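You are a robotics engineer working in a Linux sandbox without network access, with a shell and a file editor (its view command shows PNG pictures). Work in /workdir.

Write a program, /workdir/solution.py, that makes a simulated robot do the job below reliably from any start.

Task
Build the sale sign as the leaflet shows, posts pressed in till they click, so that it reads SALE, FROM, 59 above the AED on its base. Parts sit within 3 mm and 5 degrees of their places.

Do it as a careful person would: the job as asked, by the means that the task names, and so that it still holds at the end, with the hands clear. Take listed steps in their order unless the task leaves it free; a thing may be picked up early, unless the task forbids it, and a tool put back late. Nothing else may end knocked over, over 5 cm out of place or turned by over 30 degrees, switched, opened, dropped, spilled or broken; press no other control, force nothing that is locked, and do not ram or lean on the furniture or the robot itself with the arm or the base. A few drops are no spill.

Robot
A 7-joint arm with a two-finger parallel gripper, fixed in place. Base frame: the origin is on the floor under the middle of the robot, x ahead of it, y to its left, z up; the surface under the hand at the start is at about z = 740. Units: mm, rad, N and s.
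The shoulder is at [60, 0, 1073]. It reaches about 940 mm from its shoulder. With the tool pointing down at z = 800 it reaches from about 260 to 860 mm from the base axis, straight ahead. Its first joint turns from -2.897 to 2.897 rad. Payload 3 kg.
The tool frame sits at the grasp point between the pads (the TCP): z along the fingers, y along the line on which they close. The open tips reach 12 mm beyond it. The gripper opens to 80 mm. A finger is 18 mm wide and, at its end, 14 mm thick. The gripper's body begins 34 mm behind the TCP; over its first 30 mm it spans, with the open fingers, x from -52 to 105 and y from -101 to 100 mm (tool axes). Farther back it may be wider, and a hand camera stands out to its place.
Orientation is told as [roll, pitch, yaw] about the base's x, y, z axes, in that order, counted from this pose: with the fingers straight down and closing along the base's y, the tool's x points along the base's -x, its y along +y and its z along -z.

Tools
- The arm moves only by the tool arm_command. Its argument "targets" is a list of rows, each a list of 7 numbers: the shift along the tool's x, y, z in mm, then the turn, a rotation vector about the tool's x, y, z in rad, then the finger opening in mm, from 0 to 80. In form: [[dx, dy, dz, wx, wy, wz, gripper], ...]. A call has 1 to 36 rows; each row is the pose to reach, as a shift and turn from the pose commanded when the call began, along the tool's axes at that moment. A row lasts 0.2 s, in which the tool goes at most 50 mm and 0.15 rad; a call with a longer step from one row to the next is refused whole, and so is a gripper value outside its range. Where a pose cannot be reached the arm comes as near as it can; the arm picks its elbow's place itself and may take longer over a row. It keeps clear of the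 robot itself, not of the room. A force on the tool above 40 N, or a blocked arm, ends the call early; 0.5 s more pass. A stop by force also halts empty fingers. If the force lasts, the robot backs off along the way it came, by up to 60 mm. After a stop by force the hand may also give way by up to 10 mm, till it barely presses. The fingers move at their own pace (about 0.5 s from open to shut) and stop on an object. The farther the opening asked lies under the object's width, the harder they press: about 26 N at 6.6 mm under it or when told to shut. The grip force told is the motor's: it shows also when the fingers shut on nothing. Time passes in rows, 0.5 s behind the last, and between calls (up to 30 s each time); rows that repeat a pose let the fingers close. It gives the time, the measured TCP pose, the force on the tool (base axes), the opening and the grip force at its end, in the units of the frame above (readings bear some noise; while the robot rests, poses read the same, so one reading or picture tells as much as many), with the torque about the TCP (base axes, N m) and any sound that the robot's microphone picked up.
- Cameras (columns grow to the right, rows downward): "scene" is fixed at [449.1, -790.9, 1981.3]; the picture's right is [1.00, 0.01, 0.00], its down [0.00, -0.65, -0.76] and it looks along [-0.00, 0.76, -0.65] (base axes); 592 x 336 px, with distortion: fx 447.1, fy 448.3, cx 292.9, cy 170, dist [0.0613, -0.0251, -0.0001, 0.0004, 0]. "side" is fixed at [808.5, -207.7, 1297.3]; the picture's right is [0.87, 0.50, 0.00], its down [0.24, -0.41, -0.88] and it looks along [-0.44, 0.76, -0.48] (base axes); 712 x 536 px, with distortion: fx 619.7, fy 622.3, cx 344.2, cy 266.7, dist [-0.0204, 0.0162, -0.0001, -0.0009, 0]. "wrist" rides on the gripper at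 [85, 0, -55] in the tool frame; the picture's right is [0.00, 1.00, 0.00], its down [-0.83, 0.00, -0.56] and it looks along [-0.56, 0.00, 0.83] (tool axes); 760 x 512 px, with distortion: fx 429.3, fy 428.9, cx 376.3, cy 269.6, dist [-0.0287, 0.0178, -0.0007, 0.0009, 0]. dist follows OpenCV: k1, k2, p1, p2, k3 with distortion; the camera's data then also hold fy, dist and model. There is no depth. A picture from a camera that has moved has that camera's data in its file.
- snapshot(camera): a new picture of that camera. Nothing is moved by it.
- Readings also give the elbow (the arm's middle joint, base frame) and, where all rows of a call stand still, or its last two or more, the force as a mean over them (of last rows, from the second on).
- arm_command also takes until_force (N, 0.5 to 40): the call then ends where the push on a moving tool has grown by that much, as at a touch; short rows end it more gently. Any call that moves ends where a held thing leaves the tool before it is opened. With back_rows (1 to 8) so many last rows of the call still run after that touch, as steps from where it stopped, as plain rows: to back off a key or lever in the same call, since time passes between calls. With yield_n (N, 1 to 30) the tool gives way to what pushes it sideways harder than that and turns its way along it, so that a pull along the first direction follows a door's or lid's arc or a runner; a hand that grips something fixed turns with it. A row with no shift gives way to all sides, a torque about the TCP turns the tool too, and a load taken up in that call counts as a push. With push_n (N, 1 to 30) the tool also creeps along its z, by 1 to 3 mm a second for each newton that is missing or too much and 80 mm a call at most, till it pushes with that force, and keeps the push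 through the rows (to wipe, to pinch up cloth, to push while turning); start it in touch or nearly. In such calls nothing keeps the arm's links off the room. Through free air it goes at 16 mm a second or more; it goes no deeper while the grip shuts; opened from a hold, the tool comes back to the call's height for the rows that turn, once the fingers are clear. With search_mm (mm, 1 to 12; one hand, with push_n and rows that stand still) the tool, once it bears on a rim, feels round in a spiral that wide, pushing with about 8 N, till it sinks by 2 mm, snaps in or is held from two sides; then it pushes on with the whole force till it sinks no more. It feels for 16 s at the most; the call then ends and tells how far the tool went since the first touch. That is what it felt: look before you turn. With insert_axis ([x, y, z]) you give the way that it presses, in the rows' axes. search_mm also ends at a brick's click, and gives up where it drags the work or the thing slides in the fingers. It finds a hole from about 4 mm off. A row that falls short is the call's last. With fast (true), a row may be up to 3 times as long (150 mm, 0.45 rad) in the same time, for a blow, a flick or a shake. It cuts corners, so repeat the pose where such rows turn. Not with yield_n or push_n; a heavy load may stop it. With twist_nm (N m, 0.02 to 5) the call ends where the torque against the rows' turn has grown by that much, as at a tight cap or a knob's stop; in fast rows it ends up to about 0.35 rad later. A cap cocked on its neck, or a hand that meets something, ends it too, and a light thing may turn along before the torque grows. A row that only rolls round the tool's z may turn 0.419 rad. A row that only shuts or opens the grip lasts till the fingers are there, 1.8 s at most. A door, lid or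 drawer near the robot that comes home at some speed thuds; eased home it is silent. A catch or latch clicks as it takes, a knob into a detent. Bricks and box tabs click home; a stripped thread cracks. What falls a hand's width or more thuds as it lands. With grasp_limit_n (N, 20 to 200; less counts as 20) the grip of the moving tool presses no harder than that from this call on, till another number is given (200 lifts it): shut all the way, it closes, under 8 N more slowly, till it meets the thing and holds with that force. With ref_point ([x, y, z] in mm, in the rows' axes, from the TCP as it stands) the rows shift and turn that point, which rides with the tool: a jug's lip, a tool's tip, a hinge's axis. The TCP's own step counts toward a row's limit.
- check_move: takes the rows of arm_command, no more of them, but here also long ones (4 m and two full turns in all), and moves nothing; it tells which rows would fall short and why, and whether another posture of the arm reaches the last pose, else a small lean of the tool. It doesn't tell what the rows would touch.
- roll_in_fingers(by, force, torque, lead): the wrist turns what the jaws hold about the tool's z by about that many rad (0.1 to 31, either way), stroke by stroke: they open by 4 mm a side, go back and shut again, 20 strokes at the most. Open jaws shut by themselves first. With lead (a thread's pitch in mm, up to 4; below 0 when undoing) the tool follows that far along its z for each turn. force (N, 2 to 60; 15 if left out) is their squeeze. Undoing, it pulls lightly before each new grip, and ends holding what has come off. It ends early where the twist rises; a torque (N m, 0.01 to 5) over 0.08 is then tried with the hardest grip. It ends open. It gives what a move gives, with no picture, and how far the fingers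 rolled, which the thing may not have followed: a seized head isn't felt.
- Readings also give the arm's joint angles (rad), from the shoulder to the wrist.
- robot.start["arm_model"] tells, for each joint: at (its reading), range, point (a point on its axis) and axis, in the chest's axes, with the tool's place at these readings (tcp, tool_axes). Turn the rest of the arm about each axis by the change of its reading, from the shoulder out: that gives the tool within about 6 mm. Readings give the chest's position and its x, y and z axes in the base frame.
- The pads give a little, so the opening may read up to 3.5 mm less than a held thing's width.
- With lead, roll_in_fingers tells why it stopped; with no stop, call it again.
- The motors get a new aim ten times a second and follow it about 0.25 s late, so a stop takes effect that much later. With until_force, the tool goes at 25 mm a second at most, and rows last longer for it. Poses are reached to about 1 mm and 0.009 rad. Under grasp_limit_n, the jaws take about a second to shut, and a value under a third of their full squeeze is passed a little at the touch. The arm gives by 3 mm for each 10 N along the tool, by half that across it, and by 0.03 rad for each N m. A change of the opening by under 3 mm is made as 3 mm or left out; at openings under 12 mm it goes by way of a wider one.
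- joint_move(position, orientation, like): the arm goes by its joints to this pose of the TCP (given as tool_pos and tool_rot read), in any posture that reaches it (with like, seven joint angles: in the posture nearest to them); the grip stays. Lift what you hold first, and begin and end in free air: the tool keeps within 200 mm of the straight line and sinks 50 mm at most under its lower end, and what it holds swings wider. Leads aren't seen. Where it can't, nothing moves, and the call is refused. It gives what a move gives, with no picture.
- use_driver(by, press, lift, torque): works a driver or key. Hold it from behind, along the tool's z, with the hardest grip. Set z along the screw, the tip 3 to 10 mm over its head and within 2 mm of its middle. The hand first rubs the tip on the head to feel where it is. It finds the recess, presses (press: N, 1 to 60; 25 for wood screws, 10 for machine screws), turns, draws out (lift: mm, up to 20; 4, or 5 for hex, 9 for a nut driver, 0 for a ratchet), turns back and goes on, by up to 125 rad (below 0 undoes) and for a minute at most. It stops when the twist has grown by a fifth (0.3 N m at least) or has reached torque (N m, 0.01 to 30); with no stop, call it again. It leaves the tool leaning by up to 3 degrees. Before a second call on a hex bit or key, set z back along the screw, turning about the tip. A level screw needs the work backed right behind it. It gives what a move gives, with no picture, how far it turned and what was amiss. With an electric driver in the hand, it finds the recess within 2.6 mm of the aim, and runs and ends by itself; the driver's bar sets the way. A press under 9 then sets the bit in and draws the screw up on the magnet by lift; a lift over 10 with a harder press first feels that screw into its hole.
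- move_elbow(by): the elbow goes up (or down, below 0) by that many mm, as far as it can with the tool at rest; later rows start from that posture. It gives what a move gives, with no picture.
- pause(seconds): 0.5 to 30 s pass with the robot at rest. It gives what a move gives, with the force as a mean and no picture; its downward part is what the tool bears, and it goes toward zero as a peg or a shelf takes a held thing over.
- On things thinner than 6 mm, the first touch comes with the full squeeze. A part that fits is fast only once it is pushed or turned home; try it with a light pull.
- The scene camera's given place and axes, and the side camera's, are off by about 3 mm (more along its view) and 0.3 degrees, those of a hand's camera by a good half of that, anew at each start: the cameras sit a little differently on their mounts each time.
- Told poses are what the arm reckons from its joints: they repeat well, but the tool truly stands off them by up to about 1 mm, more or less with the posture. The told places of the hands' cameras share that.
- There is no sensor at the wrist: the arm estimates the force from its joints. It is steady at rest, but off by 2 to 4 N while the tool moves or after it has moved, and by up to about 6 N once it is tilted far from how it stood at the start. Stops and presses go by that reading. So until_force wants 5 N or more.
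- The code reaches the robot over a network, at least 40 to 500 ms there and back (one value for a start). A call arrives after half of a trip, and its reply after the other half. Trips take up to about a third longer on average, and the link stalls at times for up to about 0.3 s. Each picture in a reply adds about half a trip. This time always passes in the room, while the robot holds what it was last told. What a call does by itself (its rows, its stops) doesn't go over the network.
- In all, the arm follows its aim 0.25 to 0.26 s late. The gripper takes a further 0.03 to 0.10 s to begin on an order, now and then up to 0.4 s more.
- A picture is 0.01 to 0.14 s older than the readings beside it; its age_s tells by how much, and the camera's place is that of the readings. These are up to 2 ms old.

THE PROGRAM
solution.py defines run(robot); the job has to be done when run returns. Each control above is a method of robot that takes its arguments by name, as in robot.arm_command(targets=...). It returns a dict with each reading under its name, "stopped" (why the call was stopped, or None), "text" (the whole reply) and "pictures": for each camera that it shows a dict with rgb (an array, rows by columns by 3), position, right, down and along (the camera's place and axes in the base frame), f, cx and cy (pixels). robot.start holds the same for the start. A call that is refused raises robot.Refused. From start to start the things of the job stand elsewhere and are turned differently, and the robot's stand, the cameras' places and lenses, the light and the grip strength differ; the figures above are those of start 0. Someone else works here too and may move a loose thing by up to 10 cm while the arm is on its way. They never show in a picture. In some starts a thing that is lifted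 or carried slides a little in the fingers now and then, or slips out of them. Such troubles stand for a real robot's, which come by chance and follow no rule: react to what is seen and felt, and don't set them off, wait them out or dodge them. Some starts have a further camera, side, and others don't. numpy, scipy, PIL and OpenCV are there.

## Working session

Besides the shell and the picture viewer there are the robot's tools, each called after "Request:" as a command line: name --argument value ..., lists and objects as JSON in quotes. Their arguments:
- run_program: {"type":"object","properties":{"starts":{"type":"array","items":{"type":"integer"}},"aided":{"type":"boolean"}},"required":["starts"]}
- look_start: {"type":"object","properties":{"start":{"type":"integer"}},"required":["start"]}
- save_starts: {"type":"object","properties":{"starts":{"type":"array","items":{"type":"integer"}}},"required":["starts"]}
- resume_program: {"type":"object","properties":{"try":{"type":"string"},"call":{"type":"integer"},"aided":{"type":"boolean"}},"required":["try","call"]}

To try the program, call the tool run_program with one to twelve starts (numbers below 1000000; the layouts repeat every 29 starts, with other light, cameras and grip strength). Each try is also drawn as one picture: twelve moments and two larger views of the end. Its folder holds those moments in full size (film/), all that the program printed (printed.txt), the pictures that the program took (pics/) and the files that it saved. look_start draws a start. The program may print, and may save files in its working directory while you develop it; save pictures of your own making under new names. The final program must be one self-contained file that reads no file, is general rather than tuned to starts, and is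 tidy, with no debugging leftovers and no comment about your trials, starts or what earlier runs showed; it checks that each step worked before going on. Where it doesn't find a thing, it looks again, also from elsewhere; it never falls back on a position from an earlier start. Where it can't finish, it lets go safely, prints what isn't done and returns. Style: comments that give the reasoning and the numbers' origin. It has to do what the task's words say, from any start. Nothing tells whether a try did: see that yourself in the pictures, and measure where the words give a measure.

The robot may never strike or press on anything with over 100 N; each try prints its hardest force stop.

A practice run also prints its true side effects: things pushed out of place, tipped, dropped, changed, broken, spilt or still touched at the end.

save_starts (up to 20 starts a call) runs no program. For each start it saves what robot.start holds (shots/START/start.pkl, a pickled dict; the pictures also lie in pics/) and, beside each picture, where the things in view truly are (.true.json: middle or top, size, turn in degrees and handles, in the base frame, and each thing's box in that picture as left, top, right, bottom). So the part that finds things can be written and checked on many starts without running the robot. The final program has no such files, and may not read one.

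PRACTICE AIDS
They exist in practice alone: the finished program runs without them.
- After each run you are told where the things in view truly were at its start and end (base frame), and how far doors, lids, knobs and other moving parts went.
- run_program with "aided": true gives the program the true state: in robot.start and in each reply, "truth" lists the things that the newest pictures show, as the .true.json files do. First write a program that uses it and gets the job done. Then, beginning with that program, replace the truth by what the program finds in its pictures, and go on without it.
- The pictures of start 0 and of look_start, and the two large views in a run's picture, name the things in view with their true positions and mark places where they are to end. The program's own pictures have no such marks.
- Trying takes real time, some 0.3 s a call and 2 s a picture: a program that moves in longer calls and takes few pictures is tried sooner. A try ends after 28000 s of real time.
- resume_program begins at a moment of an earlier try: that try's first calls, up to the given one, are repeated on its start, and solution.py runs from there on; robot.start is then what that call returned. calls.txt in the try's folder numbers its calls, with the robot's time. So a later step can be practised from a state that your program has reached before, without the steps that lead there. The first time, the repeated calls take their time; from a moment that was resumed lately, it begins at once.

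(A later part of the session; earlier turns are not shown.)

```bash
cd /workdir; cat src/40_scene.py src/50_plan.py
```

```text
# ----------------------------------------------------------------------------
# What is where
# ----------------------------------------------------------------------------

ON_TABLE = (5, 5, 0, 0, 0, 0.05)        # spreads for a thing that stands flat
PROBE = 9.0                             # how deep a card or the bar is first tried in its place: well past the chamfers


def on_table_top(x, y):
    """Farther in is the robot's own stand; farther out, nothing could be fetched."""
    return (np.hypot(x, y) > 300) & (np.hypot(x, y) < 1080)


class Scene:
    """The things of the job, as last seen."""

    def __init__(self):
        self.base = Thing("base", BASE, None)
        self.holder = Thing("post holder", HOLDER, None)
        self.rack = Thing("card rack", RACK, None)
        self.bar = Thing("top bar", BAR, None)
        self.posts = [Thing(name, shape, at(x, 0, HOLDER_TOP), self.holder) for name, shape, x in (
            ("first long post", LONG_POST, 0), ("short post", SHORT_POST, -HOLDER_X), ("second long post", LONG_POST, HOLDER_X))]
        self.numbers = [Thing("number card", NUMBER, at(x, SLOTS[2], RACK_FLOOR), self.rack) for x in (-85, 0, 85)]
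        self.strips = [Thing(name, shape, at(10, y, RACK_FLOOR), self.rack)
                       for name, shape, y in (("FROM", FROM, SLOTS[0]), ("SALE", SALE, SLOTS[1]))]
        self.parts = self.posts + self.numbers + self.strips
        self.leaflet = None
        self.room = Thing("room", ROOM, None)

    def things(self, but=()):
        """All that has been found."""
        every = [self.base, self.holder, self.rack, self.bar, self.leaflet, self.room] + self.parts
        return [t for t in every if t and t not in but and (t.on or t).local is not None]

    def fixtures(self):
        """Those that stand on the table by themselves."""
        return [t for t in (self.base, self.holder, self.rack, self.bar) if t.local is not None and not (t.on or t.held)]

    def contents(self, thing):
        return [t for t in self.things() if t.on is thing]

    @contextlib.contextmanager
    def supposing(self):
        """Things may be moved about in thought; afterwards all are back."""
        kept = [(thing, thing.on, thing.local, thing.held) for thing in self.things()]
        try:
            yield
        finally:
            for thing, *state in kept:
                thing.on, thing.local, thing.held = state

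    def refine(self, views, thing, reach, step):
        """Fits a thing that stands on the table; gives the share of its edges that were met."""
        things, turn_step = self.things(), step / thing.shape.high[0]
        changes = flat_changes(reach, step, (reach // step + 1) // 2 * turn_step, turn_step)
        search_edges(views, thing, changes, things, cost=0.002 * norm(changes[:, :2], axis=1), blur=0.6 + 0.3 * step)
        # What is pressed into the base shows its place too; in holder and rack the parts have play.
        group = [thing] + [t for t in self.posts if t.on is thing is self.base]
        share, count = fit_edges(views, group, ON_TABLE, things)
        return share if count > 30 else 0.0

    def review(self, views, but):
        """What falls may knock other things a little aside."""
        for thing in self.fixtures():
            before = thing.T
            if thing is not but and self.refine(views, thing, 12, 2) < 0.45:
                thing.T = before
        for card in self.contents(self.rack):
            before = card.T
            if card is not but and self.refine_part(views, card) < 0.6:
                card.T = before

    def refine_part(self, views, part):
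        """Fits a part that is about to be taken; gives the share of its edges that were met."""
        things = self.things()
        if part.on is self.holder:
            spread = (0.5, 0.5, 0.5, 0.01, 0.01, 0.02)
        elif part.on is self.rack:      # a card may lean, and stand anywhere along its slot
            lean = np.arange(-0.15, 0.151, 0.5 / part.shape.high[2])
            search_edges(views, part, grid([0], (-1, -0.5, 0, 0.5, 1), [0], lean, [0], [0]), things)
            fit_edges(views, [part], (0, 0.7, 0, 0.02, 0, 0.01), things)
            along = grid(np.arange(-6, 6.1, 0.25), [0], [0], [0], [0], [0])
            search_edges(views, part, along, things, cost=0.01 * abs(along[:, 0]))
            spread = (1, 0.7, 0.3, 0.02, 0, 0.01)
        else:       # one picture does not tell heights well, so only where it lies on the table is fitted
            frame = part.lying()[0]
            changes = flat_changes(3, 0.5, 0.02, 0.005)
            search_edges(views, part, frame @ twist(changes) @ inv(frame), things, cost=0.01 * norm(changes, axis=1))
            upright = abs(frame[:3, 2]).round()
            spread = np.r_[1 - upright, 0.01 * upright]
        return fit_edges(views, [part], spread, things, (4, 3, 2))[0]

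    def refine_held(self, view, part, undo, probed):
        """Fits the part in the hand. Between the pads it can only have sunk or swung, so that is searched for:
        downward from how it was taken (undo leads back there); or, if it was just probed into its place, upward.

        Only a post is also fitted across the pads: the camera sees a card edge on, and the bar is too dark.
        """
        start, spread, found, things = part.T, (0.7, 0, 0.5, 0, 0.006, 0), [], self.things()
        if part.shape in POSTS:
            spread = (0.7, 0.7, 0.5, 0.012, 0.006, 0.01)
            fit_edges([view], [part], spread, things, (6, 4, 3, 2))
            part.T = twist(untwist(part.T @ inv(start)) * (0, 1, 0, 1, 0, 1)) @ start
        square, lever, down = part.T, norm(part.corners(), axis=1).max(), unit(-view.hand[2, :3] * (1, 0, 1))
        sinks, swings = grid([0] if probed else np.arange(-0.4, 28, 0.4), np.arange(-0.3, 0.3, 0.5 / lever)).T
        changes = twist(np.c_[np.outer(sinks, down), np.outer(swings, (0, 1, 0))])
        falls = (carry(changes, part.corners()) - part.corners()) @ down
        likely = falls.min(1) > -PROBE - 1 if probed else falls.mean(1) > sinks - 1
        for slipped in (False, True):
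            part.T = undo @ square if slipped and not probed else square
            if slipped:
                search_edges([view], part, changes[likely], things, cost=0.003 * np.hypot(sinks, swings * lever)[likely])
            share, _ = fit_edges([view], [part], spread, things, (3, 2, 2) if slipped else (4, 3, 2, 2))
            found.append((share - 0.1 * slipped, share, part.T))
        log("held", [f[1] for f in found], untwist(found[1][2] @ inv(start))[[0, 2, 4]] * (1, 1, 1e3))  #DBG
        _, share, part.T = max(found, key=lambda f: f[0])
        return share

    def seated(self, view, part):
        """Whether a part is seen at its place in the sign; a card by its print, if that faces the camera.

        A slanted view tells heights to about 3 mm, but a part that is caught on its way down is off by much more.
        """
        things, place = self.things(), part.T
        with self.supposing():
            if part.shape in CARDS and carry(inv(place), view.told[:3, 3])[1] < -100:
                matches = []
                for height in range(-4, 17, 2):
                    part.T = raised(place, height)
                    matches.append((print_match([view], part, things), height))
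                log("seated", part.name, max(matches))  #DBG
                return max(matches)[0] > 0.6 and max(matches)[1] < 5
            middle = at(*part.shape.middle)
            changes = grid([0], [0], np.arange(-2, 14.1, 0.5), [0], np.arange(-7, 7.1, 0.5) / part.shape.size.max(), [0])
            search_edges([view], part, middle @ twist(changes) @ inv(middle), things,
                         cost=0.01 * (abs(changes[:, 2]) + 100 * abs(changes[:, 4])))
            share, _ = fit_edges([view], [part], (0.7, 0.2, 1, 0.003, 0.005, 0.003), things)
            log("seated", part.name, share, part.off(place))  #DBG
            return share > 0.3 and part.off(place) < 5.5

    def lay_flat(self, views, part):
        """A part that seems to lie flat on the table does so exactly."""
        if part.off(part.flat()) < 3.5:
            part.T = part.flat()
            self.refine_part(views, part)

    def orient(self, views, card):
        """Tells the card's front and top from its print. Where none shows, the side that was seen is its back."""
        poses, matches = card.T @ half_turns(card.shape), print_matches(views, card, self.things())
        card.read = max(matches) > 0.5
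        log("orient", matches)  #DBG
        if card.read:
            card.T = poses[np.argmax(matches)]
        else:
            eye = np.mean([view.told[:3, 3] for view in views], 0)
            card.T = max(poses, key=lambda T: np.sign(carry(inv(T), eye)[1]) + T[2, 2] / 2)

    def seat(self, part):
        """Notes if a loose part stands upright in the holder or the rack."""
        carrier = self.holder if part.shape in POSTS else self.rack
        T = part.T
        local = inv(carrier.T) @ T
        if part.shape in POSTS:
            inside = min(norm(local[:3, 3] - (x, 0, HOLDER_TOP)) for x in (-HOLDER_X, 0, HOLDER_X)) < 4
        else:
            inside = abs(local[0, 3]) < RACK.high[0] and min(norm(local[1:3, 3] - (y, RACK_FLOOR)) for y in SLOTS) < 4
        if inside and local[2, 2] > 0.98 and part is not self.bar:
            part.on, part.local = carrier, local

    def locate(self, views, thing, allowed=on_table_top):
        """Looks for a thing by its colour and size, then by its edges. Tells whether it is found."""
        before, contents = thing.local, [t for t in self.parts if t.on is thing]
        plan = colour_map(views, "black" if thing in (self.base, self.bar) else "wood", 11, self.things(but=[thing] + contents))
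        best = (0.0, before)
        for score, T in find_patches(plan, *thing.shape.high[:2], allowed):
            if before is not None:      # it may have been moved, but will not have been turned round
                turns = [np.pi * (abs(yaw_of(inv(before) @ T)) > np.pi / 2)]
            else:
                turns = (0, np.pi) if contents else (0,)
            ways = []
            for turn in turns:
                thing.T = T @ at(yaw=turn)
                share = self.refine(views, thing, 16, 2)
                with self.supposing():
                    standing = [fit_edges(views, [t], (2, 2, 0, 0, 0, 0), self.things())[0] for t in contents[:5]]
                ways.append((share + np.mean(standing or [0]), share, thing.T))
            _, share, T = max(ways, key=lambda way: way[0])
            best = max(best, (score * share, T), key=lambda b: b[0])
        thing.local = best[1] if best[0] > 0.3 else before
        log("locate", thing.name, best[0])  #DBG
        return best[0] > 0.3

    def face_base(self, views):
        """Turns the base's frame so that the red label with the AED is on its -y side. Tells whether that was seen."""
        label = grid(np.linspace(-70, 40, 23), [-20.2], [19, 23, 27])
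        seen = []
        for _ in range(2):
            seen.append(colour_share(views, self.base, label, "red", self.things()))
            self.base.T = self.base.T @ at(yaw=np.pi)
        log("label", seen)  #DBG
        if seen[1][0] > seen[0][0]:
            self.base.T = self.base.T @ at(yaw=np.pi)
        return max(seen)[0] > 0.3 and min(seen)[0] < 0.15

    def read_numbers(self, views):
        """Names the cards by the two upper side strokes: 5 has the left one, 3 the right one, 9 both."""
        names = {(True, False): "5", (False, True): "3", (True, True): "9"}
        for card in self.numbers:
            fit_edges(views, [card], (3, 0.5, 0, 0.02, 0, 0), self.things())
            strokes = []
            for side in (-1, 1):
                rows = [colour_share(views, card, grid(side * np.linspace(6, 26, 21), [-1.6], [z]), "red", self.things())
                        for z in (60, 63, 66)]
                strokes.append(min(1 - red if count else 0 for red, count in rows))
            log("digit", strokes, card.local[:3, 3])  #DBG
            card.name = names.get(tuple(bool(stroke > 0.15) for stroke in strokes), "unread card")
        for card in self.strips:
            self.refine_part(views, card)
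        for card in self.numbers + self.strips:
            card.print = print_of(views, card, self.things())
        log("prints", [(np.isfinite(c.print).mean(), np.nanstd(c.print)) for c in self.numbers + self.strips])  #DBG
        return {"5", "9"} <= {card.name for card in self.numbers} and all(np.isfinite(c.print).mean() > 0.3 for c in self.strips)


# ----------------------------------------------------------------------------
# Where the arm can go
# ----------------------------------------------------------------------------

# The hand in the tool frame, from its description and from pictures of it.
HAND = skin([box(21, 103, (-34, -66)), box(29, 103, (-66, -105)), box(38, 95, (-105, -150)),   # body
             box((-53, -28), 35, (-40, -80)),                           # the box on its back
             box((72, 110), 15, (-46, -84)), box((28, 85), 8, (-66, -100))], 8)     # camera and stalk
TABLE_TOP = Thing("table", Shape([box(1, 1, 1)]), at(z=TABLE))
TABLE_TOP.shape.hull = TABLE_TOP.shape.boxes = np.array([box(2000, 2000, (-300, 0))])


def distance(points, things, most=120.0, exact=False):
    """From each point to the nearest of the things, up to a limit; below 0 inside one. Unless exact, slots count as filled."""
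    flat = points.reshape(-1, 3)
    nearest = np.full(len(flat), float(most))
    for thing in things:
        p = carry(inv(thing.T), flat)
        hull = thing.shape.boxes if exact else thing.shape.hull
        near = np.nonzero(((p > hull[:, 0].min(0) - nearest.max()) & (p < hull[:, 1].max(0) + nearest.max())).all(1))[0]
        for low, high in hull:
            beyond = np.maximum(low - p[near], p[near] - high)
            nearest[near] = np.minimum(nearest[near], norm(np.maximum(beyond, 0), axis=1) + np.minimum(beyond.max(1), 0))
    return nearest.reshape(points.shape[:-1])


def room(poses, points, things):
    """For each pose, the least distance of points that ride with it from the things."""
    return distance(carry(np.array(poses), points), things, 30).min(1)


def hand_room(poses, opening, things):
    """Room left once the hand is given 4 mm and the fingers, which have to come close, 1 mm."""
    things = things + [TABLE_TOP]
    return np.minimum(room(poses, HAND, things) - 4, room(poses, skin(finger_boxes(opening), 6), things) - 1)


def line(A, B, step=20.0):
    """Poses from A to B, both included."""
    change = untwist(inv(A) @ B)
    count = int(max(norm(change[:3]), norm(change[3:]) * 150) / step) + 2
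    return [A @ twist(change * share) for share in np.linspace(0, 1, count)]


class Kinematics:
    """The arm as robot.start["arm_model"] describes it, for many postures at once."""

    def __init__(self, start):
        model = start["arm_model"]
        chest = pose(start["chest position"], np.array(start["chest axes"]).T)
        self.zero = np.array(model["at"])
        self.low, self.high = np.array(model["range"]).T + [[0.05], [-0.05]]
        self.low[3] = 0.72          # the elbow is straight at 0.47; stopping here costs 6 mm of reach
        self.low[5] = 0.25          # at 0 the fifth and seventh axes are parallel, and the wrist loses a freedom
        self.point = carry(chest, model["point"])
        self.axis = np.array(model["axis"]) @ chest[:3, :3].T
        self.axis /= norm(self.axis, axis=1, keepdims=True)
        self.cross = np.cross(np.eye(3)[None], self.axis[:, None])
        self.tool = chest @ pose(model["tcp"], np.array(model["tool_axes"]).T)
        self.shoulder = self.point[1]
        self.refused = []           # postures to which the robot found no way
        # A table of the wrist's three joints, and how each entry turns the tool.
        self.bends = grid(*np.linspace(self.low, self.high, 16).T[4:])
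        self.bent = self.forward(np.c_[np.tile(self.zero[:4], (len(self.bends), 1)), self.bends])[:, :3, :3].reshape(-1, 9)
        # Balls (link, middle, radius) round elbow, forearm and wrist. The forearm bulges to one side.
        elbow, wrist, tcp = self.point[3], self.point[4], self.tool[:3, 3]
        hinge, forearm, side, back = self.axis[3], self.axis[4], self.axis[5], -self.tool[:3, 2]
        head = tcp + back * ((wrist - tcp) @ back)
        balls = ([(3, elbow + hinge * s, 62) for s in (-55, 0, 55)]
                 + [(4, wrist - forearm * s, 60) for s in (220, 270, 320)]
                 + [(4, wrist - forearm * s + side * out, r) for s, out, r in ((180, 45, 50), (140, 70, 40), (100, 80, 38), (55, 85, 42))]
                 + [(4, wrist + side * s, 52) for s in (-20, 15, 50, 85)]
                 + [(5, (wrist + head) / 2, 52)] + [(5, head + back * s, 50) for s in (-25, 10, 45)]
                 + [(6, tcp + back * s, 48) for s in (125, 150)])
        self.ball_link, self.ball_middle, self.ball_radius = (np.array(column) for column in zip(*balls))

    def links(self, q):
        """How each link has moved since the start: (postures, 7, 4, 4)."""
        turn = (np.atleast_2d(q) - self.zero)[..., None, None]
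        R = np.eye(3) + np.sin(turn) * self.cross + (1 - np.cos(turn)) * (self.cross @ self.cross)
        T = np.zeros(R.shape[:2] + (4, 4))
        T[..., :3, :3], T[..., 3, 3] = R, 1
        T[..., :3, 3] = self.point - (R @ self.point[..., None])[..., 0]
        for j in range(1, 7):
            T[:, j] = T[:, j - 1] @ T[:, j]
        return T

    def forward(self, q):
        return self.links(q)[:, 6] @ self.tool

    def balls(self, q):
        L = self.links(q)[:, self.ball_link]
        return (L[..., :3, :3] @ self.ball_middle[..., None])[..., 0] + L[..., :3, 3]

    def room(self, q, things):
        """Room left once the arm is given 10 mm."""
        return (distance(self.balls(q), things + [TABLE_TOP]) - self.ball_radius).min(1) - 10

    def solve(self, goal, seeds):
        """The least change of each seed that reaches the goal, and which of them do."""
        q = np.clip(np.atleast_2d(seeds), self.low, self.high)
        for _ in range(25):
            L = self.links(q)
            T = L[:, 6] @ self.tool
            turn = Rotation.from_matrix(goal[:3, :3] @ T[:, :3, :3].transpose(0, 2, 1)).as_rotvec()
            miss = np.c_[(goal[:3, 3] - T[:, :3, 3]) / 300, turn]       # 300 mm weigh as 1 rad
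            good = norm(miss, axis=1) < 1e-3
            if good.all():
                break
            axis = (L[..., :3, :3] @ self.axis[..., None])[..., 0]
            point = (L[..., :3, :3] @ self.point[..., None])[..., 0] + L[..., :3, 3]
            J = np.concatenate([np.cross(axis, T[:, None, :3, 3] - point) / 300, axis], 2)
            for _ in range(2):      # the second time without the joints that push on their limits
                step = (J @ np.linalg.solve(J.transpose(0, 2, 1) @ J + 3e-4 * np.eye(6), miss[..., None]))[..., 0]
                J = J * ~(((q <= self.low) & (step < 0)) | ((q >= self.high) & (step > 0)))[..., None]
            q = np.clip(q + step * np.minimum(1, 0.4 / (abs(step).max(1, keepdims=True) + 1e-9)), self.low, self.high)
        return q, good

    def within_reach(self, T):
        """A quick test: shoulder to wrist is 713 mm at most, and the wrist lies 207 behind and 88 beside the TCP."""
        p = carry(inv(T), self.shoulder)
        return np.hypot(np.hypot(p[0], p[1]) - 88, p[2] + 207) < 713

    def seeds(self, T):
        """Postures with the elbow above, swung more or less to either side, and the wrist bent to suit."""
        x, y, z = carry(T, [0, 0, -207]) - self.shoulder
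        stretch = np.clip(np.hypot(x, y) / 800, 0.4, 1)
        q = np.array([[np.arctan2(y, x) - swing * 0.6, 2 * stretch - 1.1 - (z + 50) / 600, swing, 3.9 - 2.9 * stretch, 0, 0, 0]
                      for swing in (0, -0.4, 0.4, -0.8, 0.8, -1.3, 1.3)])
        wanted = self.links(q)[:, 3, :3, :3].transpose(0, 2, 1) @ T[:3, :3]
        q[:, 4:] = self.bends[(wanted.reshape(-1, 9) @ self.bent.T).argmax(1)]
        return q

    def follow(self, poses, things, seeds=None):
        """The best postures along these poses, with their cost; None if out of reach or in collision."""
        if not all(self.within_reach(T) for T in poses):
            return None
        q = self.seeds(poses[0]) if seeds is None else np.atleast_2d(seeds)
        path = np.zeros((len(q), 0, 7))
        for T in poses:
            q, good = self.solve(T, q)
            q, path = q[good], np.concatenate([path, q[:, None]], 1)[good]
            if not len(q):
                return None
        free = self.room(path.reshape(-1, 7), things).reshape(len(q), -1).min(1)
        slack = np.minimum(path - self.low, self.high - path).min((1, 2))
        barred = (free < 0) | np.any([abs(path[:, 0] - other)[:, :6].max(1) < 0.15 for other in self.refused], 0)
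        cost = (abs(q[:, 2]) + 0.06 * np.maximum(30 - free, 0) + 6 * np.maximum(0.2 - slack, 0)
                + 3 * np.maximum(0.6 - path[..., 5].min(1), 0) + 1e3 * barred)
        return (cost.min(), path[cost.argmin()]) if cost.min() < 1e3 else None

    def route(self, q_from, q_to, opening, things, load):
        """A free way between two postures: straight up, over by the joints, straight down.

        Gives the postures of the joint moves; the first lies above q_from and the last above q_to.
        `load` are the points, in the tool frame, of what the hand holds.
        """
        def spare(q):
            poses = self.forward(q)
            free = np.minimum(hand_room(poses, opening, things), self.room(q, things))
            return free if load is None else np.minimum(free, room(poses, load, things + [TABLE_TOP]) - 4)

        def rungs(q):
            """Postures above this one. Far out the arm gets higher if it draws in, and a leaning hand may have to back out."""
            T, ladders = self.forward(q)[0], []
            inward = unit((self.shoulder - T[:3, 3]) * (1, 1, 0))
            for way in (UP, UP + 0.12 * inward, UP + 0.3 * inward, unit(UP - T[:3, 2]), unit(UP + inward), -T[:3, 2]):
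                found = [q]
                for height in range(25, 330, 25):
                    above, good = self.solve(at(*height * way) @ T, found[-1])
                    if not good[0]:
                        break
                    found.append(above[0])
                free = spare(np.array(found))
                blocked = np.cumsum(free < min(free[0], 3) - 2) > 0
                ladders.append([q for q, f, b in zip(found, free, blocked) if f > 10 and not b])
                if len(ladders[-1]) > (6 if len(ladders) < 3 else 2):
                    break
            return max(ladders, key=len)

        def free_between(a, b, margin=10):
            q = np.linspace(a, b, int(abs(b - a) @ (40, 40, 25, 25, 15, 15, 8)) + 2)
            return all(spare(q[k::4]).min() > margin for k in (2, 0, 1, 3) if k < len(q))

        ups, downs = rungs(np.array(q_from)), rungs(np.array(q_to))
        pairs = sorted(itertools.product(*({*range(0, len(rung), 2), len(rung) - 1} - {-1} for rung in (ups, downs))), key=sum)
        for margin, (i, j) in itertools.product((24, 10), pairs):
            if spare(np.array([ups[i], downs[j]])).min() > margin and free_between(ups[i], downs[j], margin):
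                return [ups[i], downs[j]]
        # Far out the arm cannot go high, so draw in towards the robot on the way.
        for up, down in zip(ups[-1:] + ups[:1], downs[-1:] + downs[:1]) if ups and downs else ():
            for lean, bend in ((-0.1, 1.5), (-0.3, 1.7), (-0.6, 2.0), (0.1, 1.9)):
                a, b = ([q[0] + 0.7 * q[2], lean, 0, bend, 0, np.pi - bend + lean, q[6]] for q in (up, down))
                for way in ([up, (np.array(a) + b) / 2, down], [up, a, down], [up, b, down], [up, a, b, down]):
                    way = np.array(way)
                    if all(free_between(p, q) for p, q in zip(way, way[1:])):
                        return list(way)
        return None
```

```bash
cd /workdir; cat src/60_steps.py src/70_arm.py
```

```text
# ----------------------------------------------------------------------------
# How each part may be taken and put in
# ----------------------------------------------------------------------------

@dataclasses.dataclass(eq=False)
class Step:
    """One part and where it is to go."""
    part: Thing
    carrier: Thing      # what it goes into or onto
    places: list        # the poses on the carrier that would do
    grips: list         # (cost, tool pose in the part's frame), the cheapest first
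    entry: float = 0.0  # how far above its place the part begins to go in
    slide: float = 0.0  # how much of that way it may slide by itself
    gap: float = 20.0   # how much wider than the part the fingers open, to come and to go

    def span(self, grip):
        return self.part.shape.size[abs(grip[:3, 1]).argmax()]

    def askew(self, grip):
        """Of a card that is pinched across its thickness: the angle between it and the pads."""
        return np.arccos(min(abs(grip[1, 1]), 1)) * (self.span(grip) < 4)

    def opening(self, grip):
        return min(self.span(grip) + self.gap + 24 * np.tan(self.askew(grip)), 80.0)

    def settled(self, grip):
        """The grip once the part is lifted: a pinched card then stands square between the pads."""
        axis = np.cross(grip[:3, 1], (0, grip[1, 1], 0)) @ grip[:3, :3]
        return grip @ twist(np.r_[0, 0, 0, unit(axis) * self.askew(grip)])


@dataclasses.dataclass
class Stroke:
    """A straight way down: where it begins and ends, and the posture at its beginning."""
    cost: float
    top: np.ndarray
    end: np.ndarray
    posture: np.ndarray


@dataclasses.dataclass
class Transfer:
    """One way to do a step."""
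    cost: float
    step: Step
    grip: np.ndarray
    descent: Stroke
    place: np.ndarray
    dead_end: int = 0       # the number of its stage, if the part will not get on from there


TILTS = (0, -0.15, 0.15, -0.3, 0.3)     # in the plane of the pads: gains reach or room


def by_cost(grips):
    return sorted(grips, key=lambda grip: grip[0])


def grips_at(height, offsets):
    """Grips from above, either way round. An offset is towards the camera, which then sees that end."""
    return by_cost((abs(tilt) * 8 + cost, at(yaw=flip) @ hand_pose(-offset, 0, height, pitch=tilt))
                   for offset, cost in offsets for tilt in TILTS for flip in (0, np.pi))


def any_grips(part, rough=False):
    """Grips from above on a part that lies any way. With the hand leaning by 45 degrees one way at
    the taking and the other way at the putting, a part gets a quarter turn. In a rough grip the pads
    are not square to a part that leans; that is good enough to lift it and lay it down elsewhere."""
    grips = []
    for rank in (0, 1):
        frame, half = part.lying(rank)
        up = (part.T @ frame)[2, :3]
        if up[2] < 0.5 or half[1] > 36:
            continue
        lean, flat = -np.arctan2(up[1], up[2]), half[2] < 3
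        places = np.linspace(11 - half[0], half[0] - 11, 3 + 2 * int(half[0] / 35))
        for roll in np.linspace(0, np.clip(lean, -0.45, 0.45), 1 + rough * min(int(abs(lean) / 0.06), 3)):
            # The fingers' lowest corner goes this far below the part's top: nearly to the table, or less
            # where something is in the way, or beyond a card that has room under it. A pad is 21 mm long.
            step = half[1] * abs(np.sin(roll))
            depths = (12, 6, 1.8) if flat else (min(2 * half[2] - 3, 27), min(2 * half[2] - 7, 19))
            depths = [depth + step for depth in depths if not flat or depth + 2 * step < 21]
            for x, tilt, flip, (i, depth) in itertools.product(
                    places, (0, -0.4, 0.4, -0.8, 0.8) + (-1.15, 1.15) * int(half[2] > 30), (0, np.pi), enumerate(depths)):
                height = half[2] - depth + 12 * np.cos(tilt) + 9 * abs(np.sin(tilt))
                cost = rank + 0.3 * i + abs(tilt) * (1.5 if flat else 0.3) + abs(x) / 300 + 2 * abs(roll)
                grips.append((cost, frame @ twist([0, 0, 0, roll, 0, 0]) @ hand_pose(x, 0, height, flip, tilt)))
    return by_cost(grips)


def leaning_pinches(card):
    """Grips on the upper edge of a card that leans so far that the hand cannot lean with it."""
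    grips = []
    for rank in (0, 1):
        frame, half = card.lying(rank)
        up = (card.T @ frame)[2, :3]
        lean = -np.arctan2(up[1], up[2])
        if half[1] < 2 and up[2] > 0.35 and abs(lean) > 0.25:
            for roll, x, tilt, flip in grid(np.array([0.5, 1]) * np.clip(lean, -0.75, 0.75), np.linspace(9 - half[0], half[0] - 9, 5),
                                            (0, -0.4, 0.4, -0.8, 0.8), (0, np.pi)):
                grips.append((2 + 2 * abs(roll) + 0.3 * abs(tilt),
                              frame @ twist([x, 0, half[2] - 10, roll, 0, 0]) @ hand_pose(0, 0, 5, flip, tilt)))
    return grips


def table_step(part, grips):
    # Where the fingers would meet the table first, the part may fall the last 20 mm.
    return Step(part, TABLE_TOP, [], grips, entry=20, slide=20, gap=13)


def post_step(post, base, sockets):
    # 13 mm below the top, the pads lie fully on the post and the pin stays 8 mm off the hand's body.
    return Step(post, base, [at(x, 0, BASE_TOP, yaw) for x in sockets for yaw in (0, np.pi)],
                grips_at(post.shape.size[2] - 13, [(0, 0)]), entry=TENON)


def card_step(card, base, x, z):
    # The hand cannot follow a card all the way down between the posts. It is let go
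    # once both its edges run at least 16 mm deep in their grooves.
    number = card.shape is NUMBER
    offsets = [(0, 0), (4, 0.05), (-4, 0.05), (15, 0.5)] if number else [(15, 0), (0, 0.1), (36, 0.2), (57, 0.6), (-57, 2.5)]
    return Step(card, base, [at(x, 0, BASE_TOP + z)], grips_at(card.shape.size[2] - 7, offsets),
                entry=LONG - z, slide=(SHORT if number else LONG - z) - 16)


def bar_step(bar, base):
    # The tips stay 3 mm above the table.
    return Step(bar, base, [at(0, 0, BASE_TOP + LONG, yaw) for yaw in (0, np.pi)],
                grips_at(15, [(28, 0), (50, 0.6), (-30, 2.5), (70, 3)]), entry=PIN)


class Planner:
    def __init__(self, kinematics, scene):
        self.kinematics, self.scene = kinematics, scene
        self.spurned = []       # poses that the tool did not get to

    def open_to(self, T):
        return self.kinematics.within_reach(T) and all(norm(untwist(inv(S) @ T) * (1, 1, 1, 30, 30, 30)) > 6 for S in self.spurned)

    def stroke(self, top, end, opening, things, least=0):
        if not (self.open_to(top) and self.open_to(end)) or hand_room([end], opening, things)[0] < least:
            return None
        poses = line(top, end, 25)
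        free = hand_room(poses, opening, things).min()
        found = free >= least and self.kinematics.follow(poses, things)
        return Stroke(found[0] + 0.1 * max(5 - free, 0), top, end, found[1][0]) if found else None

    def descent(self, thing, grip, opening, short=0):
        """Down to a grip (or so far short of it), from where the tips are 15 mm above all that stands beside it."""
        end = raised(thing.T @ grip, short)
        if end[2, 2] > 0.1:
            return None
        neighbours = self.scene.contents(thing.on or thing) + [thing]
        height = max(carry(t.T, t.shape.skin)[:, 2].max() for t in neighbours) + 27
        return self.stroke(raised(end, max(height - end[2, 3], 40)), end, opening, self.scene.things())

    def insertion(self, step, place, grip, lenient=False):
        """From 15 mm above the entry down to where the part is let go. Once it is in the hand, and
        sits a little otherwise than planned, the margins may be used up in part."""
        home, things = step.carrier.T @ place @ grip, self.scene.things(but=[step.part])
        top, opening = raised(home, step.entry + 15), step.opening(grip)
        if home[2, 2] > 0.1 or not self.kinematics.within_reach(top):
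            return None
        slides = np.arange(0, step.slide + 1, 4.0)[::-1]
        free = np.minimum.accumulate(hand_room([raised(home, s) for s in slides], opening, things))
        if free[0] < -2.5 * lenient:
            return None
        slide = slides[free >= min(free[0], 2)].min()
        stroke = self.stroke(top, raised(home, slide), opening, things, -2.5 * lenient)
        if stroke:
            stroke.cost += slide / 60
        return stroke

    def transfer(self, step, thorough=True):
        """The best way to do a step (unless thorough, the first), or None."""
        best = None
        for cost, grip in step.grips:
            if best and (cost > best.cost - 0.3 or not thorough):
                break
            descent = self.descent(step.part, grip, step.opening(grip))
            for place in step.places if descent else ():
                insertion = self.insertion(step, place, step.settled(grip))
                if insertion and (not best or cost + descent.cost + insertion.cost < best.cost):
                    best = Transfer(cost + descent.cost + insertion.cost, step, grip, descent, place)
                    if not thorough:
                        break
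        return best

    def vacant(self, step):
        """The step without the sockets that are taken."""
        taken = [t.local[:3, 3] for t in self.scene.contents(step.carrier) if t is not step.part]
        return dataclasses.replace(step, places=[p for p in step.places if all(norm(p[:3, 3] - spot) > 10 for spot in taken)])

    # ---- bringing a fallen part back into play

    def rack_places(self, card, turns):
        """Where the card could stand in the rack, turned so in its own plane; its middle 15 mm inside the rack's ends."""
        others = self.scene.things(but=[card, self.scene.rack])
        places = [in_slot(card.shape, *spot) for spot in grid(np.linspace(-108, 108, 11), SLOTS, (0, np.pi), turns)]
        return [place for place, free in zip(places, room(self.scene.rack.T @ places, card.shape.skin, others)) if free > 4]

    def openness(self, spots, part):
        """How good these spots are for the part to lie at: far from other things, and at middle reach, where the arm is nimblest."""
        far = norm(spots[..., :2] - self.kinematics.shoulder[:2], axis=-1)
        return distance(spots, self.scene.things(but=[part]), 170) - 0.5 * np.maximum(abs(far - 550) - 90, 0)

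    def table_places(self, part):
        """The roomiest spots to lay the part down, with the side up that is up now."""
        frame, half = part.lying()
        lie = at(z=-carry(inv(frame), part.shape.skin)[:, 2].min()) @ inv(frame)
        if part is self.scene.bar and half[2] > half[1]:
            # On its narrow side the bar cannot be rolled in a grip, as a finger would end up under it.
            # It is let go low down, rolled beyond the 36 degrees at which it tips over.
            lie = at(z=45) @ twist([0, 0, 0, 0.75, 0, 0]) @ inv(frame)
        others = self.scene.things(but=[part])
        spots = carry(self.scene.room.T, grid(*[np.arange(130 - half, half - 130, 24) for half in TABLE_HALF], [10]))
        merit, places = self.openness(spots, part), []
        for _ in range(4):
            x, y, _ = spots[merit.argmax()]
            places += [at(x, y, 0, yaw) @ lie for yaw in np.arange(8) * np.pi / 4]
            merit[norm(spots[:, :2] - (x, y), axis=1) < 70] = -np.inf
        return [place for place, free in zip(places, room(TABLE_TOP.T @ places, part.shape.skin, others)) if free > 12]

    def stages(self, step):
        """The steps that a part may take from where it lies: the nearer to its goal, the earlier."""
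        part, scene = step.part, self.scene
        anyhow = Step(part, TABLE_TOP, [], any_grips(part), gap=13)
        if part.read:
            yield step
        if part.shape in POSTS:
            yield dataclasses.replace(step, grips=anyhow.grips, gap=anyhow.gap)
            sockets = [at(x, 0, HOLDER_TOP, yaw) for x in (0, -HOLDER_X, HOLDER_X) for yaw in (0, np.pi)]
            yield self.vacant(dataclasses.replace(anyhow, carrier=scene.holder, places=sockets, entry=TENON))
        for turns in ((0,), (-np.pi / 2, np.pi / 2)) if part.shape in CARDS else ():
            yield Step(part, scene.rack, self.rack_places(part, turns), by_cost(anyhow.grips + leaning_pinches(part)),
                       entry=RAIL_TOP - RACK_FLOOR, gap=anyhow.gap)
        yield dataclasses.replace(table_step(part, any_grips(part, rough=True)), places=self.table_places(part))

    def gets_on(self, step, number):
        """Whether the part could be taken to a stage that comes before the one with this number."""
        return any(self.transfer(stage, thorough=False) for stage in itertools.islice(self.stages(step), number - 1))

    def detour(self, step):
        """The next transfer for a part that is not as it came. It is best if a further one will be possible after it."""
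        part, fallback = step.part, None
        for number, stage in enumerate(self.stages(step), 1):
            for _ in range(6):
                transfer = self.transfer(stage, thorough=len(stage.places) < 8)
                if transfer is None:
                    break
                if stage.carrier is step.carrier:
                    return transfer
                with self.scene.supposing():
                    part.on, part.local = None, stage.carrier.T @ transfer.place
                    if self.gets_on(step, fallback.dead_end if fallback else number) or (not part.read and self.transfer(step, thorough=False)):
                        return transfer
                fallback = fallback or dataclasses.replace(transfer, dead_end=number)
                stage.places = [place for place in stage.places if norm(place - transfer.place) > 70 * (stage.carrier is self.scene.rack)]
        return fallback

    # ---- sliding things within reach

    def fetch_store(self, step, stuck):
        """A slide of the rack or the holder that leads a loose part out of a dead end: (thing, slide), or None."""
        part = step.part
        store = self.scene.holder if part.shape in POSTS else self.scene.rack
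        towards = np.arctan2(*(self.kinematics.shoulder - store.T[:3, 3])[1::-1])
        goals = [at(far * np.cos(towards + side), far * np.sin(towards + side)) @ store.T @ at(yaw=turn)
                 for far, side, turn in grid((50, 100, 150), (0, 0.6, -0.6), (0, 0.3, -0.3))]
        with self.scene.supposing():
            if stuck.step.carrier is store:
                part.on, part.local = store, inv(store.T) @ part.T
            slide = self.shift(store, lambda: self.gets_on(step, stuck.dead_end), goals)
        return slide and (store, slide)

    def possible(self, steps):
        """Whether these steps could be done in turn."""
        if not steps:
            return True
        step = steps[0]
        for spot in {tuple(place[:3, 3]) for place in self.vacant(step).places}:
            places = [p for p in step.places if tuple(p[:3, 3]) == spot]
            if self.transfer(dataclasses.replace(step, places=places), thorough=False):
                with self.scene.supposing():
                    step.part.on, step.part.local = step.carrier, places[0]
                    if self.possible(steps[1:]):
                        return True
        return False

    def roomy(self, step, limit):
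        """Whether a grip that costs less than the limit would do, with 10 mm of reach to spare: a slide is not exact."""
        farther = at(*10 * unit(step.part.T[:2, 3] - self.kinematics.shoulder[:2])) @ step.part.T
        grips = [(cost, grip) for cost, grip in step.grips if cost < limit and self.kinematics.within_reach(farther @ grip)]
        return self.transfer(dataclasses.replace(step, grips=grips), thorough=False) is not None

    def all_roomy(self, steps, after=()):
        """Whether these steps would be easy to do in turn, once those others are done."""
        with self.scene.supposing():
            for step in [*after, *steps]:
                if step in steps and not self.roomy(self.vacant(step), 2.4 if step.part is self.scene.bar else 0.7):
                    return False
                step.part.on, step.part.local = step.carrier, self.vacant(step).places[0]
        return True

    def placeable(self, steps, spare=0):
        """Whether each part could be put in with a plain grip, wherever it comes from, with so much reach to spare."""
        base = self.scene.base
        with self.scene.supposing():
            base.T = at(*spare * unit(base.T[:2, 3] - self.kinematics.shoulder[:2])) @ base.T
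            for step in map(self.vacant, steps):
                if not any(self.insertion(step, place, grip) for place in step.places for cost, grip in step.grips if cost < 0.7):
                    return False
                step.part.on, step.part.local = base, step.places[0]
        return True

    def graspable(self, part):
        """Whether the part would be easy to take, once it had come down flat on the table."""
        with self.scene.supposing():
            part.T = part.flat()
            step = Step(part, TABLE_TOP, [], any_grips(part), gap=25)
            return (room([part.T], part.shape.skin, self.scene.things(but=[part]))[0] > 8
                    and any(self.descent(part, grip, step.opening(grip)) for _, grip in step.grips if (part.T @ grip)[2, 2] < -0.95))

    def touches(self, part):
        """Where the shut fingertips could press on a part, to draw it along: near its middle and with room, if possible."""
        frame, half = part.lying()
        face, tips, touches = part.T @ frame @ at(z=half[2]), skin(finger_boxes(0)[::2], 30), []
        for x, y, yaw, lean in grid((0, -0.35, 0.35, -0.7, 0.7), (0, -0.6, 0.6) if half[1] > 15 else [0],
                                    np.arange(12) * np.pi / 6, (0.1, -0.25, 0.3, 0.5, 0.7, 0.9)):
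            T = hand_pose(*carry(face, half * (x, y, 0)), yaw, lean) @ at(9 * np.sign(lean), 0, -12)
            touches.append((np.hypot(x, y) + abs(lean), raised(T, -carry(inv(face) @ T, tips)[:, 2].min() / face[2, 2])))
        others = self.scene.things(but=[part])
        free = [room([T], HAND, others + [TABLE_TOP])[0] if self.kinematics.within_reach(T) else 0 for _, T in touches]
        return by_cost((cost - spare / 20, inv(part.T) @ T) for (cost, T), spare in zip(touches, free) if spare > 4)

    def handles(self, thing):
        """Where a thing can be taken hold of to slide it: (grip, opening); with no opening, it is pressed from above."""
        def grips(xs, y, height, opening):
            return [(hand_pose(x, y, height, flip), opening) for x in xs for flip in (0, np.pi)]

        scene = self.scene
        if thing is scene.rack:     # by its front rails, the hand's body just above the strips
            return grips((10, -35, 55), SLOTS[0], RAIL_TOP + 7, 38)
        if thing is scene.base:
            return grips((0, -41, 41), 0, BASE_TOP - 4, 60)
        if thing is scene.holder:
            return grips((0, -30, -60, 30, 60), 0, HOLDER_TOP - 3, 58)
        level = thing is scene.bar and thing.T[2, 2] > 0.999
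        return (grips((0, -40, 40, -75, 75), 0, 15, 44) if level else []) + [(grip, 0) for _, grip in self.touches(thing)]

    def slide(self, thing, descent, opening, goal):
        """Whether the hand can take the thing from that descent to the goal, and rise there."""
        others = self.scene.things(but=[thing] + self.scene.contents(thing))
        poses = [T @ inv(thing.T) @ descent.end for T in line(thing.T, goal)]
        poses.append(raised(poses[-1], 30))
        return (hand_room(poses, opening, others).min() >= 0
                and self.kinematics.follow(line(descent.top, descent.end, 40) + poses, others, descent.posture) is not None)

    def shift(self, thing, good, goals=None):
        """The least slide of a thing after which good() holds: (descent, opening, goal), or None."""
        scene, shoulder = self.scene, self.kinematics.shoulder[:2]
        fallen = thing in scene.parts
        if goals is None:
            turns, step = ([0] if fallen else np.arange(-2, 3) * 0.3, 18) if fallen or thing is scene.bar else (np.arange(-2, 3) * 0.2, 14)
            changes = grid(np.arange(-12, 13) * step, np.arange(-12, 13) * step, turns)
            changes = changes[np.argsort(norm(changes * (1, 1, 160), axis=1))][1:]
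            middle = carry(thing.T, thing.shape.middle)[:2]
            goals = [at(*middle + (x, y), 0, yaw) @ at(*-middle) @ thing.T for x, y, yaw in changes
                     if np.hypot(x, y) <= 12 * step and norm(middle + (x, y) - shoulder) < max(norm(middle - shoulder) + 1, 650)]
        moving = [thing] + scene.contents(thing)
        points = np.vstack([carry(inv(thing.T) @ t.T, t.shape.skin[::3]) for t in moving])
        others, handles = scene.things(but=moving), None
        need = min(0 if fallen else 10, room([thing.T], points, others)[0] - 1) - 3 * fallen       # a fallen part may brush along things
        for goal in goals:
            if room([goal], points, others)[0] < need or room(line(thing.T, goal, 10), points, others).min() < need:
                continue
            with scene.supposing():
                thing.T = goal
                if not good():
                    continue
            if handles is None:
                descents = ((self.descent(thing, grip, opening, 0 if opening else 3), opening) for grip, opening in self.handles(thing))
                handles = list(itertools.islice((handle for handle in descents if handle[0]), 24))
            if not handles:
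                break
            for descent, opening in handles:
                if self.slide(thing, descent, opening, goal):
                    return descent, opening, goal
        return None

    def viewpoint(self, point, bearings, slants, distances, opening, load):
        """A free pose from which the camera looks at the point; the earlier of each choice is preferred."""
        things = self.scene.things(but=[load])
        for (i, bearing), (j, slant), (k, far) in sorted(
                itertools.product(*map(enumerate, (bearings, slants, distances))), key=lambda c: sum(n for n, _ in c)):
            T = hand_pose(0, 0, 0, bearing, CAMERA_SLANT - slant)
            T[:3, 3] = point - carry(T @ CAMERA, [0, -0.1 * far, far])      # a little above the fingers in the picture
            clear = load is None or room([T @ load.T], load.shape.skin, things + [TABLE_TOP])[0] > 20
            if clear and self.open_to(T) and hand_room([T], opening, things)[0] > 20:
                found = self.kinematics.follow([T], things)
                if found and found[0] < 2:
                    return T, found[1][0]
        return None


# ----------------------------------------------------------------------------
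# Moving
# ----------------------------------------------------------------------------

class Trouble(Exception):
    """Something did not go as planned; the step may be tried again."""


class GiveUp(Exception):
    """The job cannot be finished."""


class Arm:
    """The robot's controls, in terms of tool poses."""

    def __init__(self, robot):
        self.robot, self.grip, self.clicks = robot, 80.0, 0
        self.note(robot.start)
        self.aim = self.T

    def note(self, reply):
        self.T = pose(reply["tool_pos"], Rotation.from_euler("xyz", reply["tool_rot"]).as_matrix() @ FINGERS_DOWN)
        self.q, self.opening = np.array(reply["joint angles"]), reply["opening"]
        self.force, self.stopped = np.array(reply["contact_force"]), reply["stopped"]
        heard = [line for line in reply["text"].splitlines() if line.startswith("heard")]
        self.clicks += any("snap" in line or "click" in line for line in heard)
        if self.stopped:        # the robot then takes the pose that it has as the commanded one
            self.aim = self.T
        odd(reply)  #DBG

    def move(self, goal, step=30.0, **options):
        """Straight to a pose. Tells whether the move ran to its end."""
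        while True:
            change = untwist(inv(self.aim) @ goal)
            count = int(max(norm(change[:3]) / step, norm(change[3:]) / 0.1)) + 1
            rows = [[*(change * (i + 1) / count).tolist(), self.grip] for i in range(min(count, 36))]
            self.aim = self.aim @ twist(rows[-1][:6])
            self.note(self.robot.arm_command(targets=rows, **options))
            if self.stopped or count <= 36:
                return not self.stopped

    def lower(self, depth, force, step=3.0):
        """Down (or up) till a touch with this force. Tells whether there was one."""
        return not self.move(raised(self.aim, -depth), step, until_force=force)

    def wipe(self, goal, force):
        """Sideways to a pose, pressing down with this force; the robot sets the height."""
        self.move(goal, 7, push_n=force, insert_axis=(-self.aim[2, :3]).tolist())
        self.aim = self.T

    def jump(self, goal, posture):
        """To a pose by the joints."""
        with warnings.catch_warnings():       # with a level hand the angles are not unique, but any will do
            warnings.simplefilter("ignore")
            turn = Rotation.from_matrix(goal[:3, :3] @ FINGERS_DOWN).as_euler("xyz")
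        reply = self.robot.joint_move(position=goal[:3, 3].tolist(), orientation=turn.tolist(), like=posture.tolist())
        self.aim = goal
        self.note(reply)
        return not self.stopped

    def jaws(self, opening):
        if opening != self.grip:
            self.grip = float(opening)
            self.note(self.robot.arm_command(targets=[[0, 0, 0, 0, 0, 0, self.grip]]))

    def shut(self, gently):
        """Gently is the least that the gripper has, 20 N; the jaws then take a second longer."""
        self.grip = 0.0
        self.note(self.robot.arm_command(targets=[[0] * 7] * (8 if gently else 1), grasp_limit_n=20 if gently else 200))

    def rest(self, seconds=0.5):
        self.note(self.robot.pause(seconds=seconds))

    def picture(self):
        return self.robot.snapshot(camera="wrist")["pictures"]["wrist"]
```

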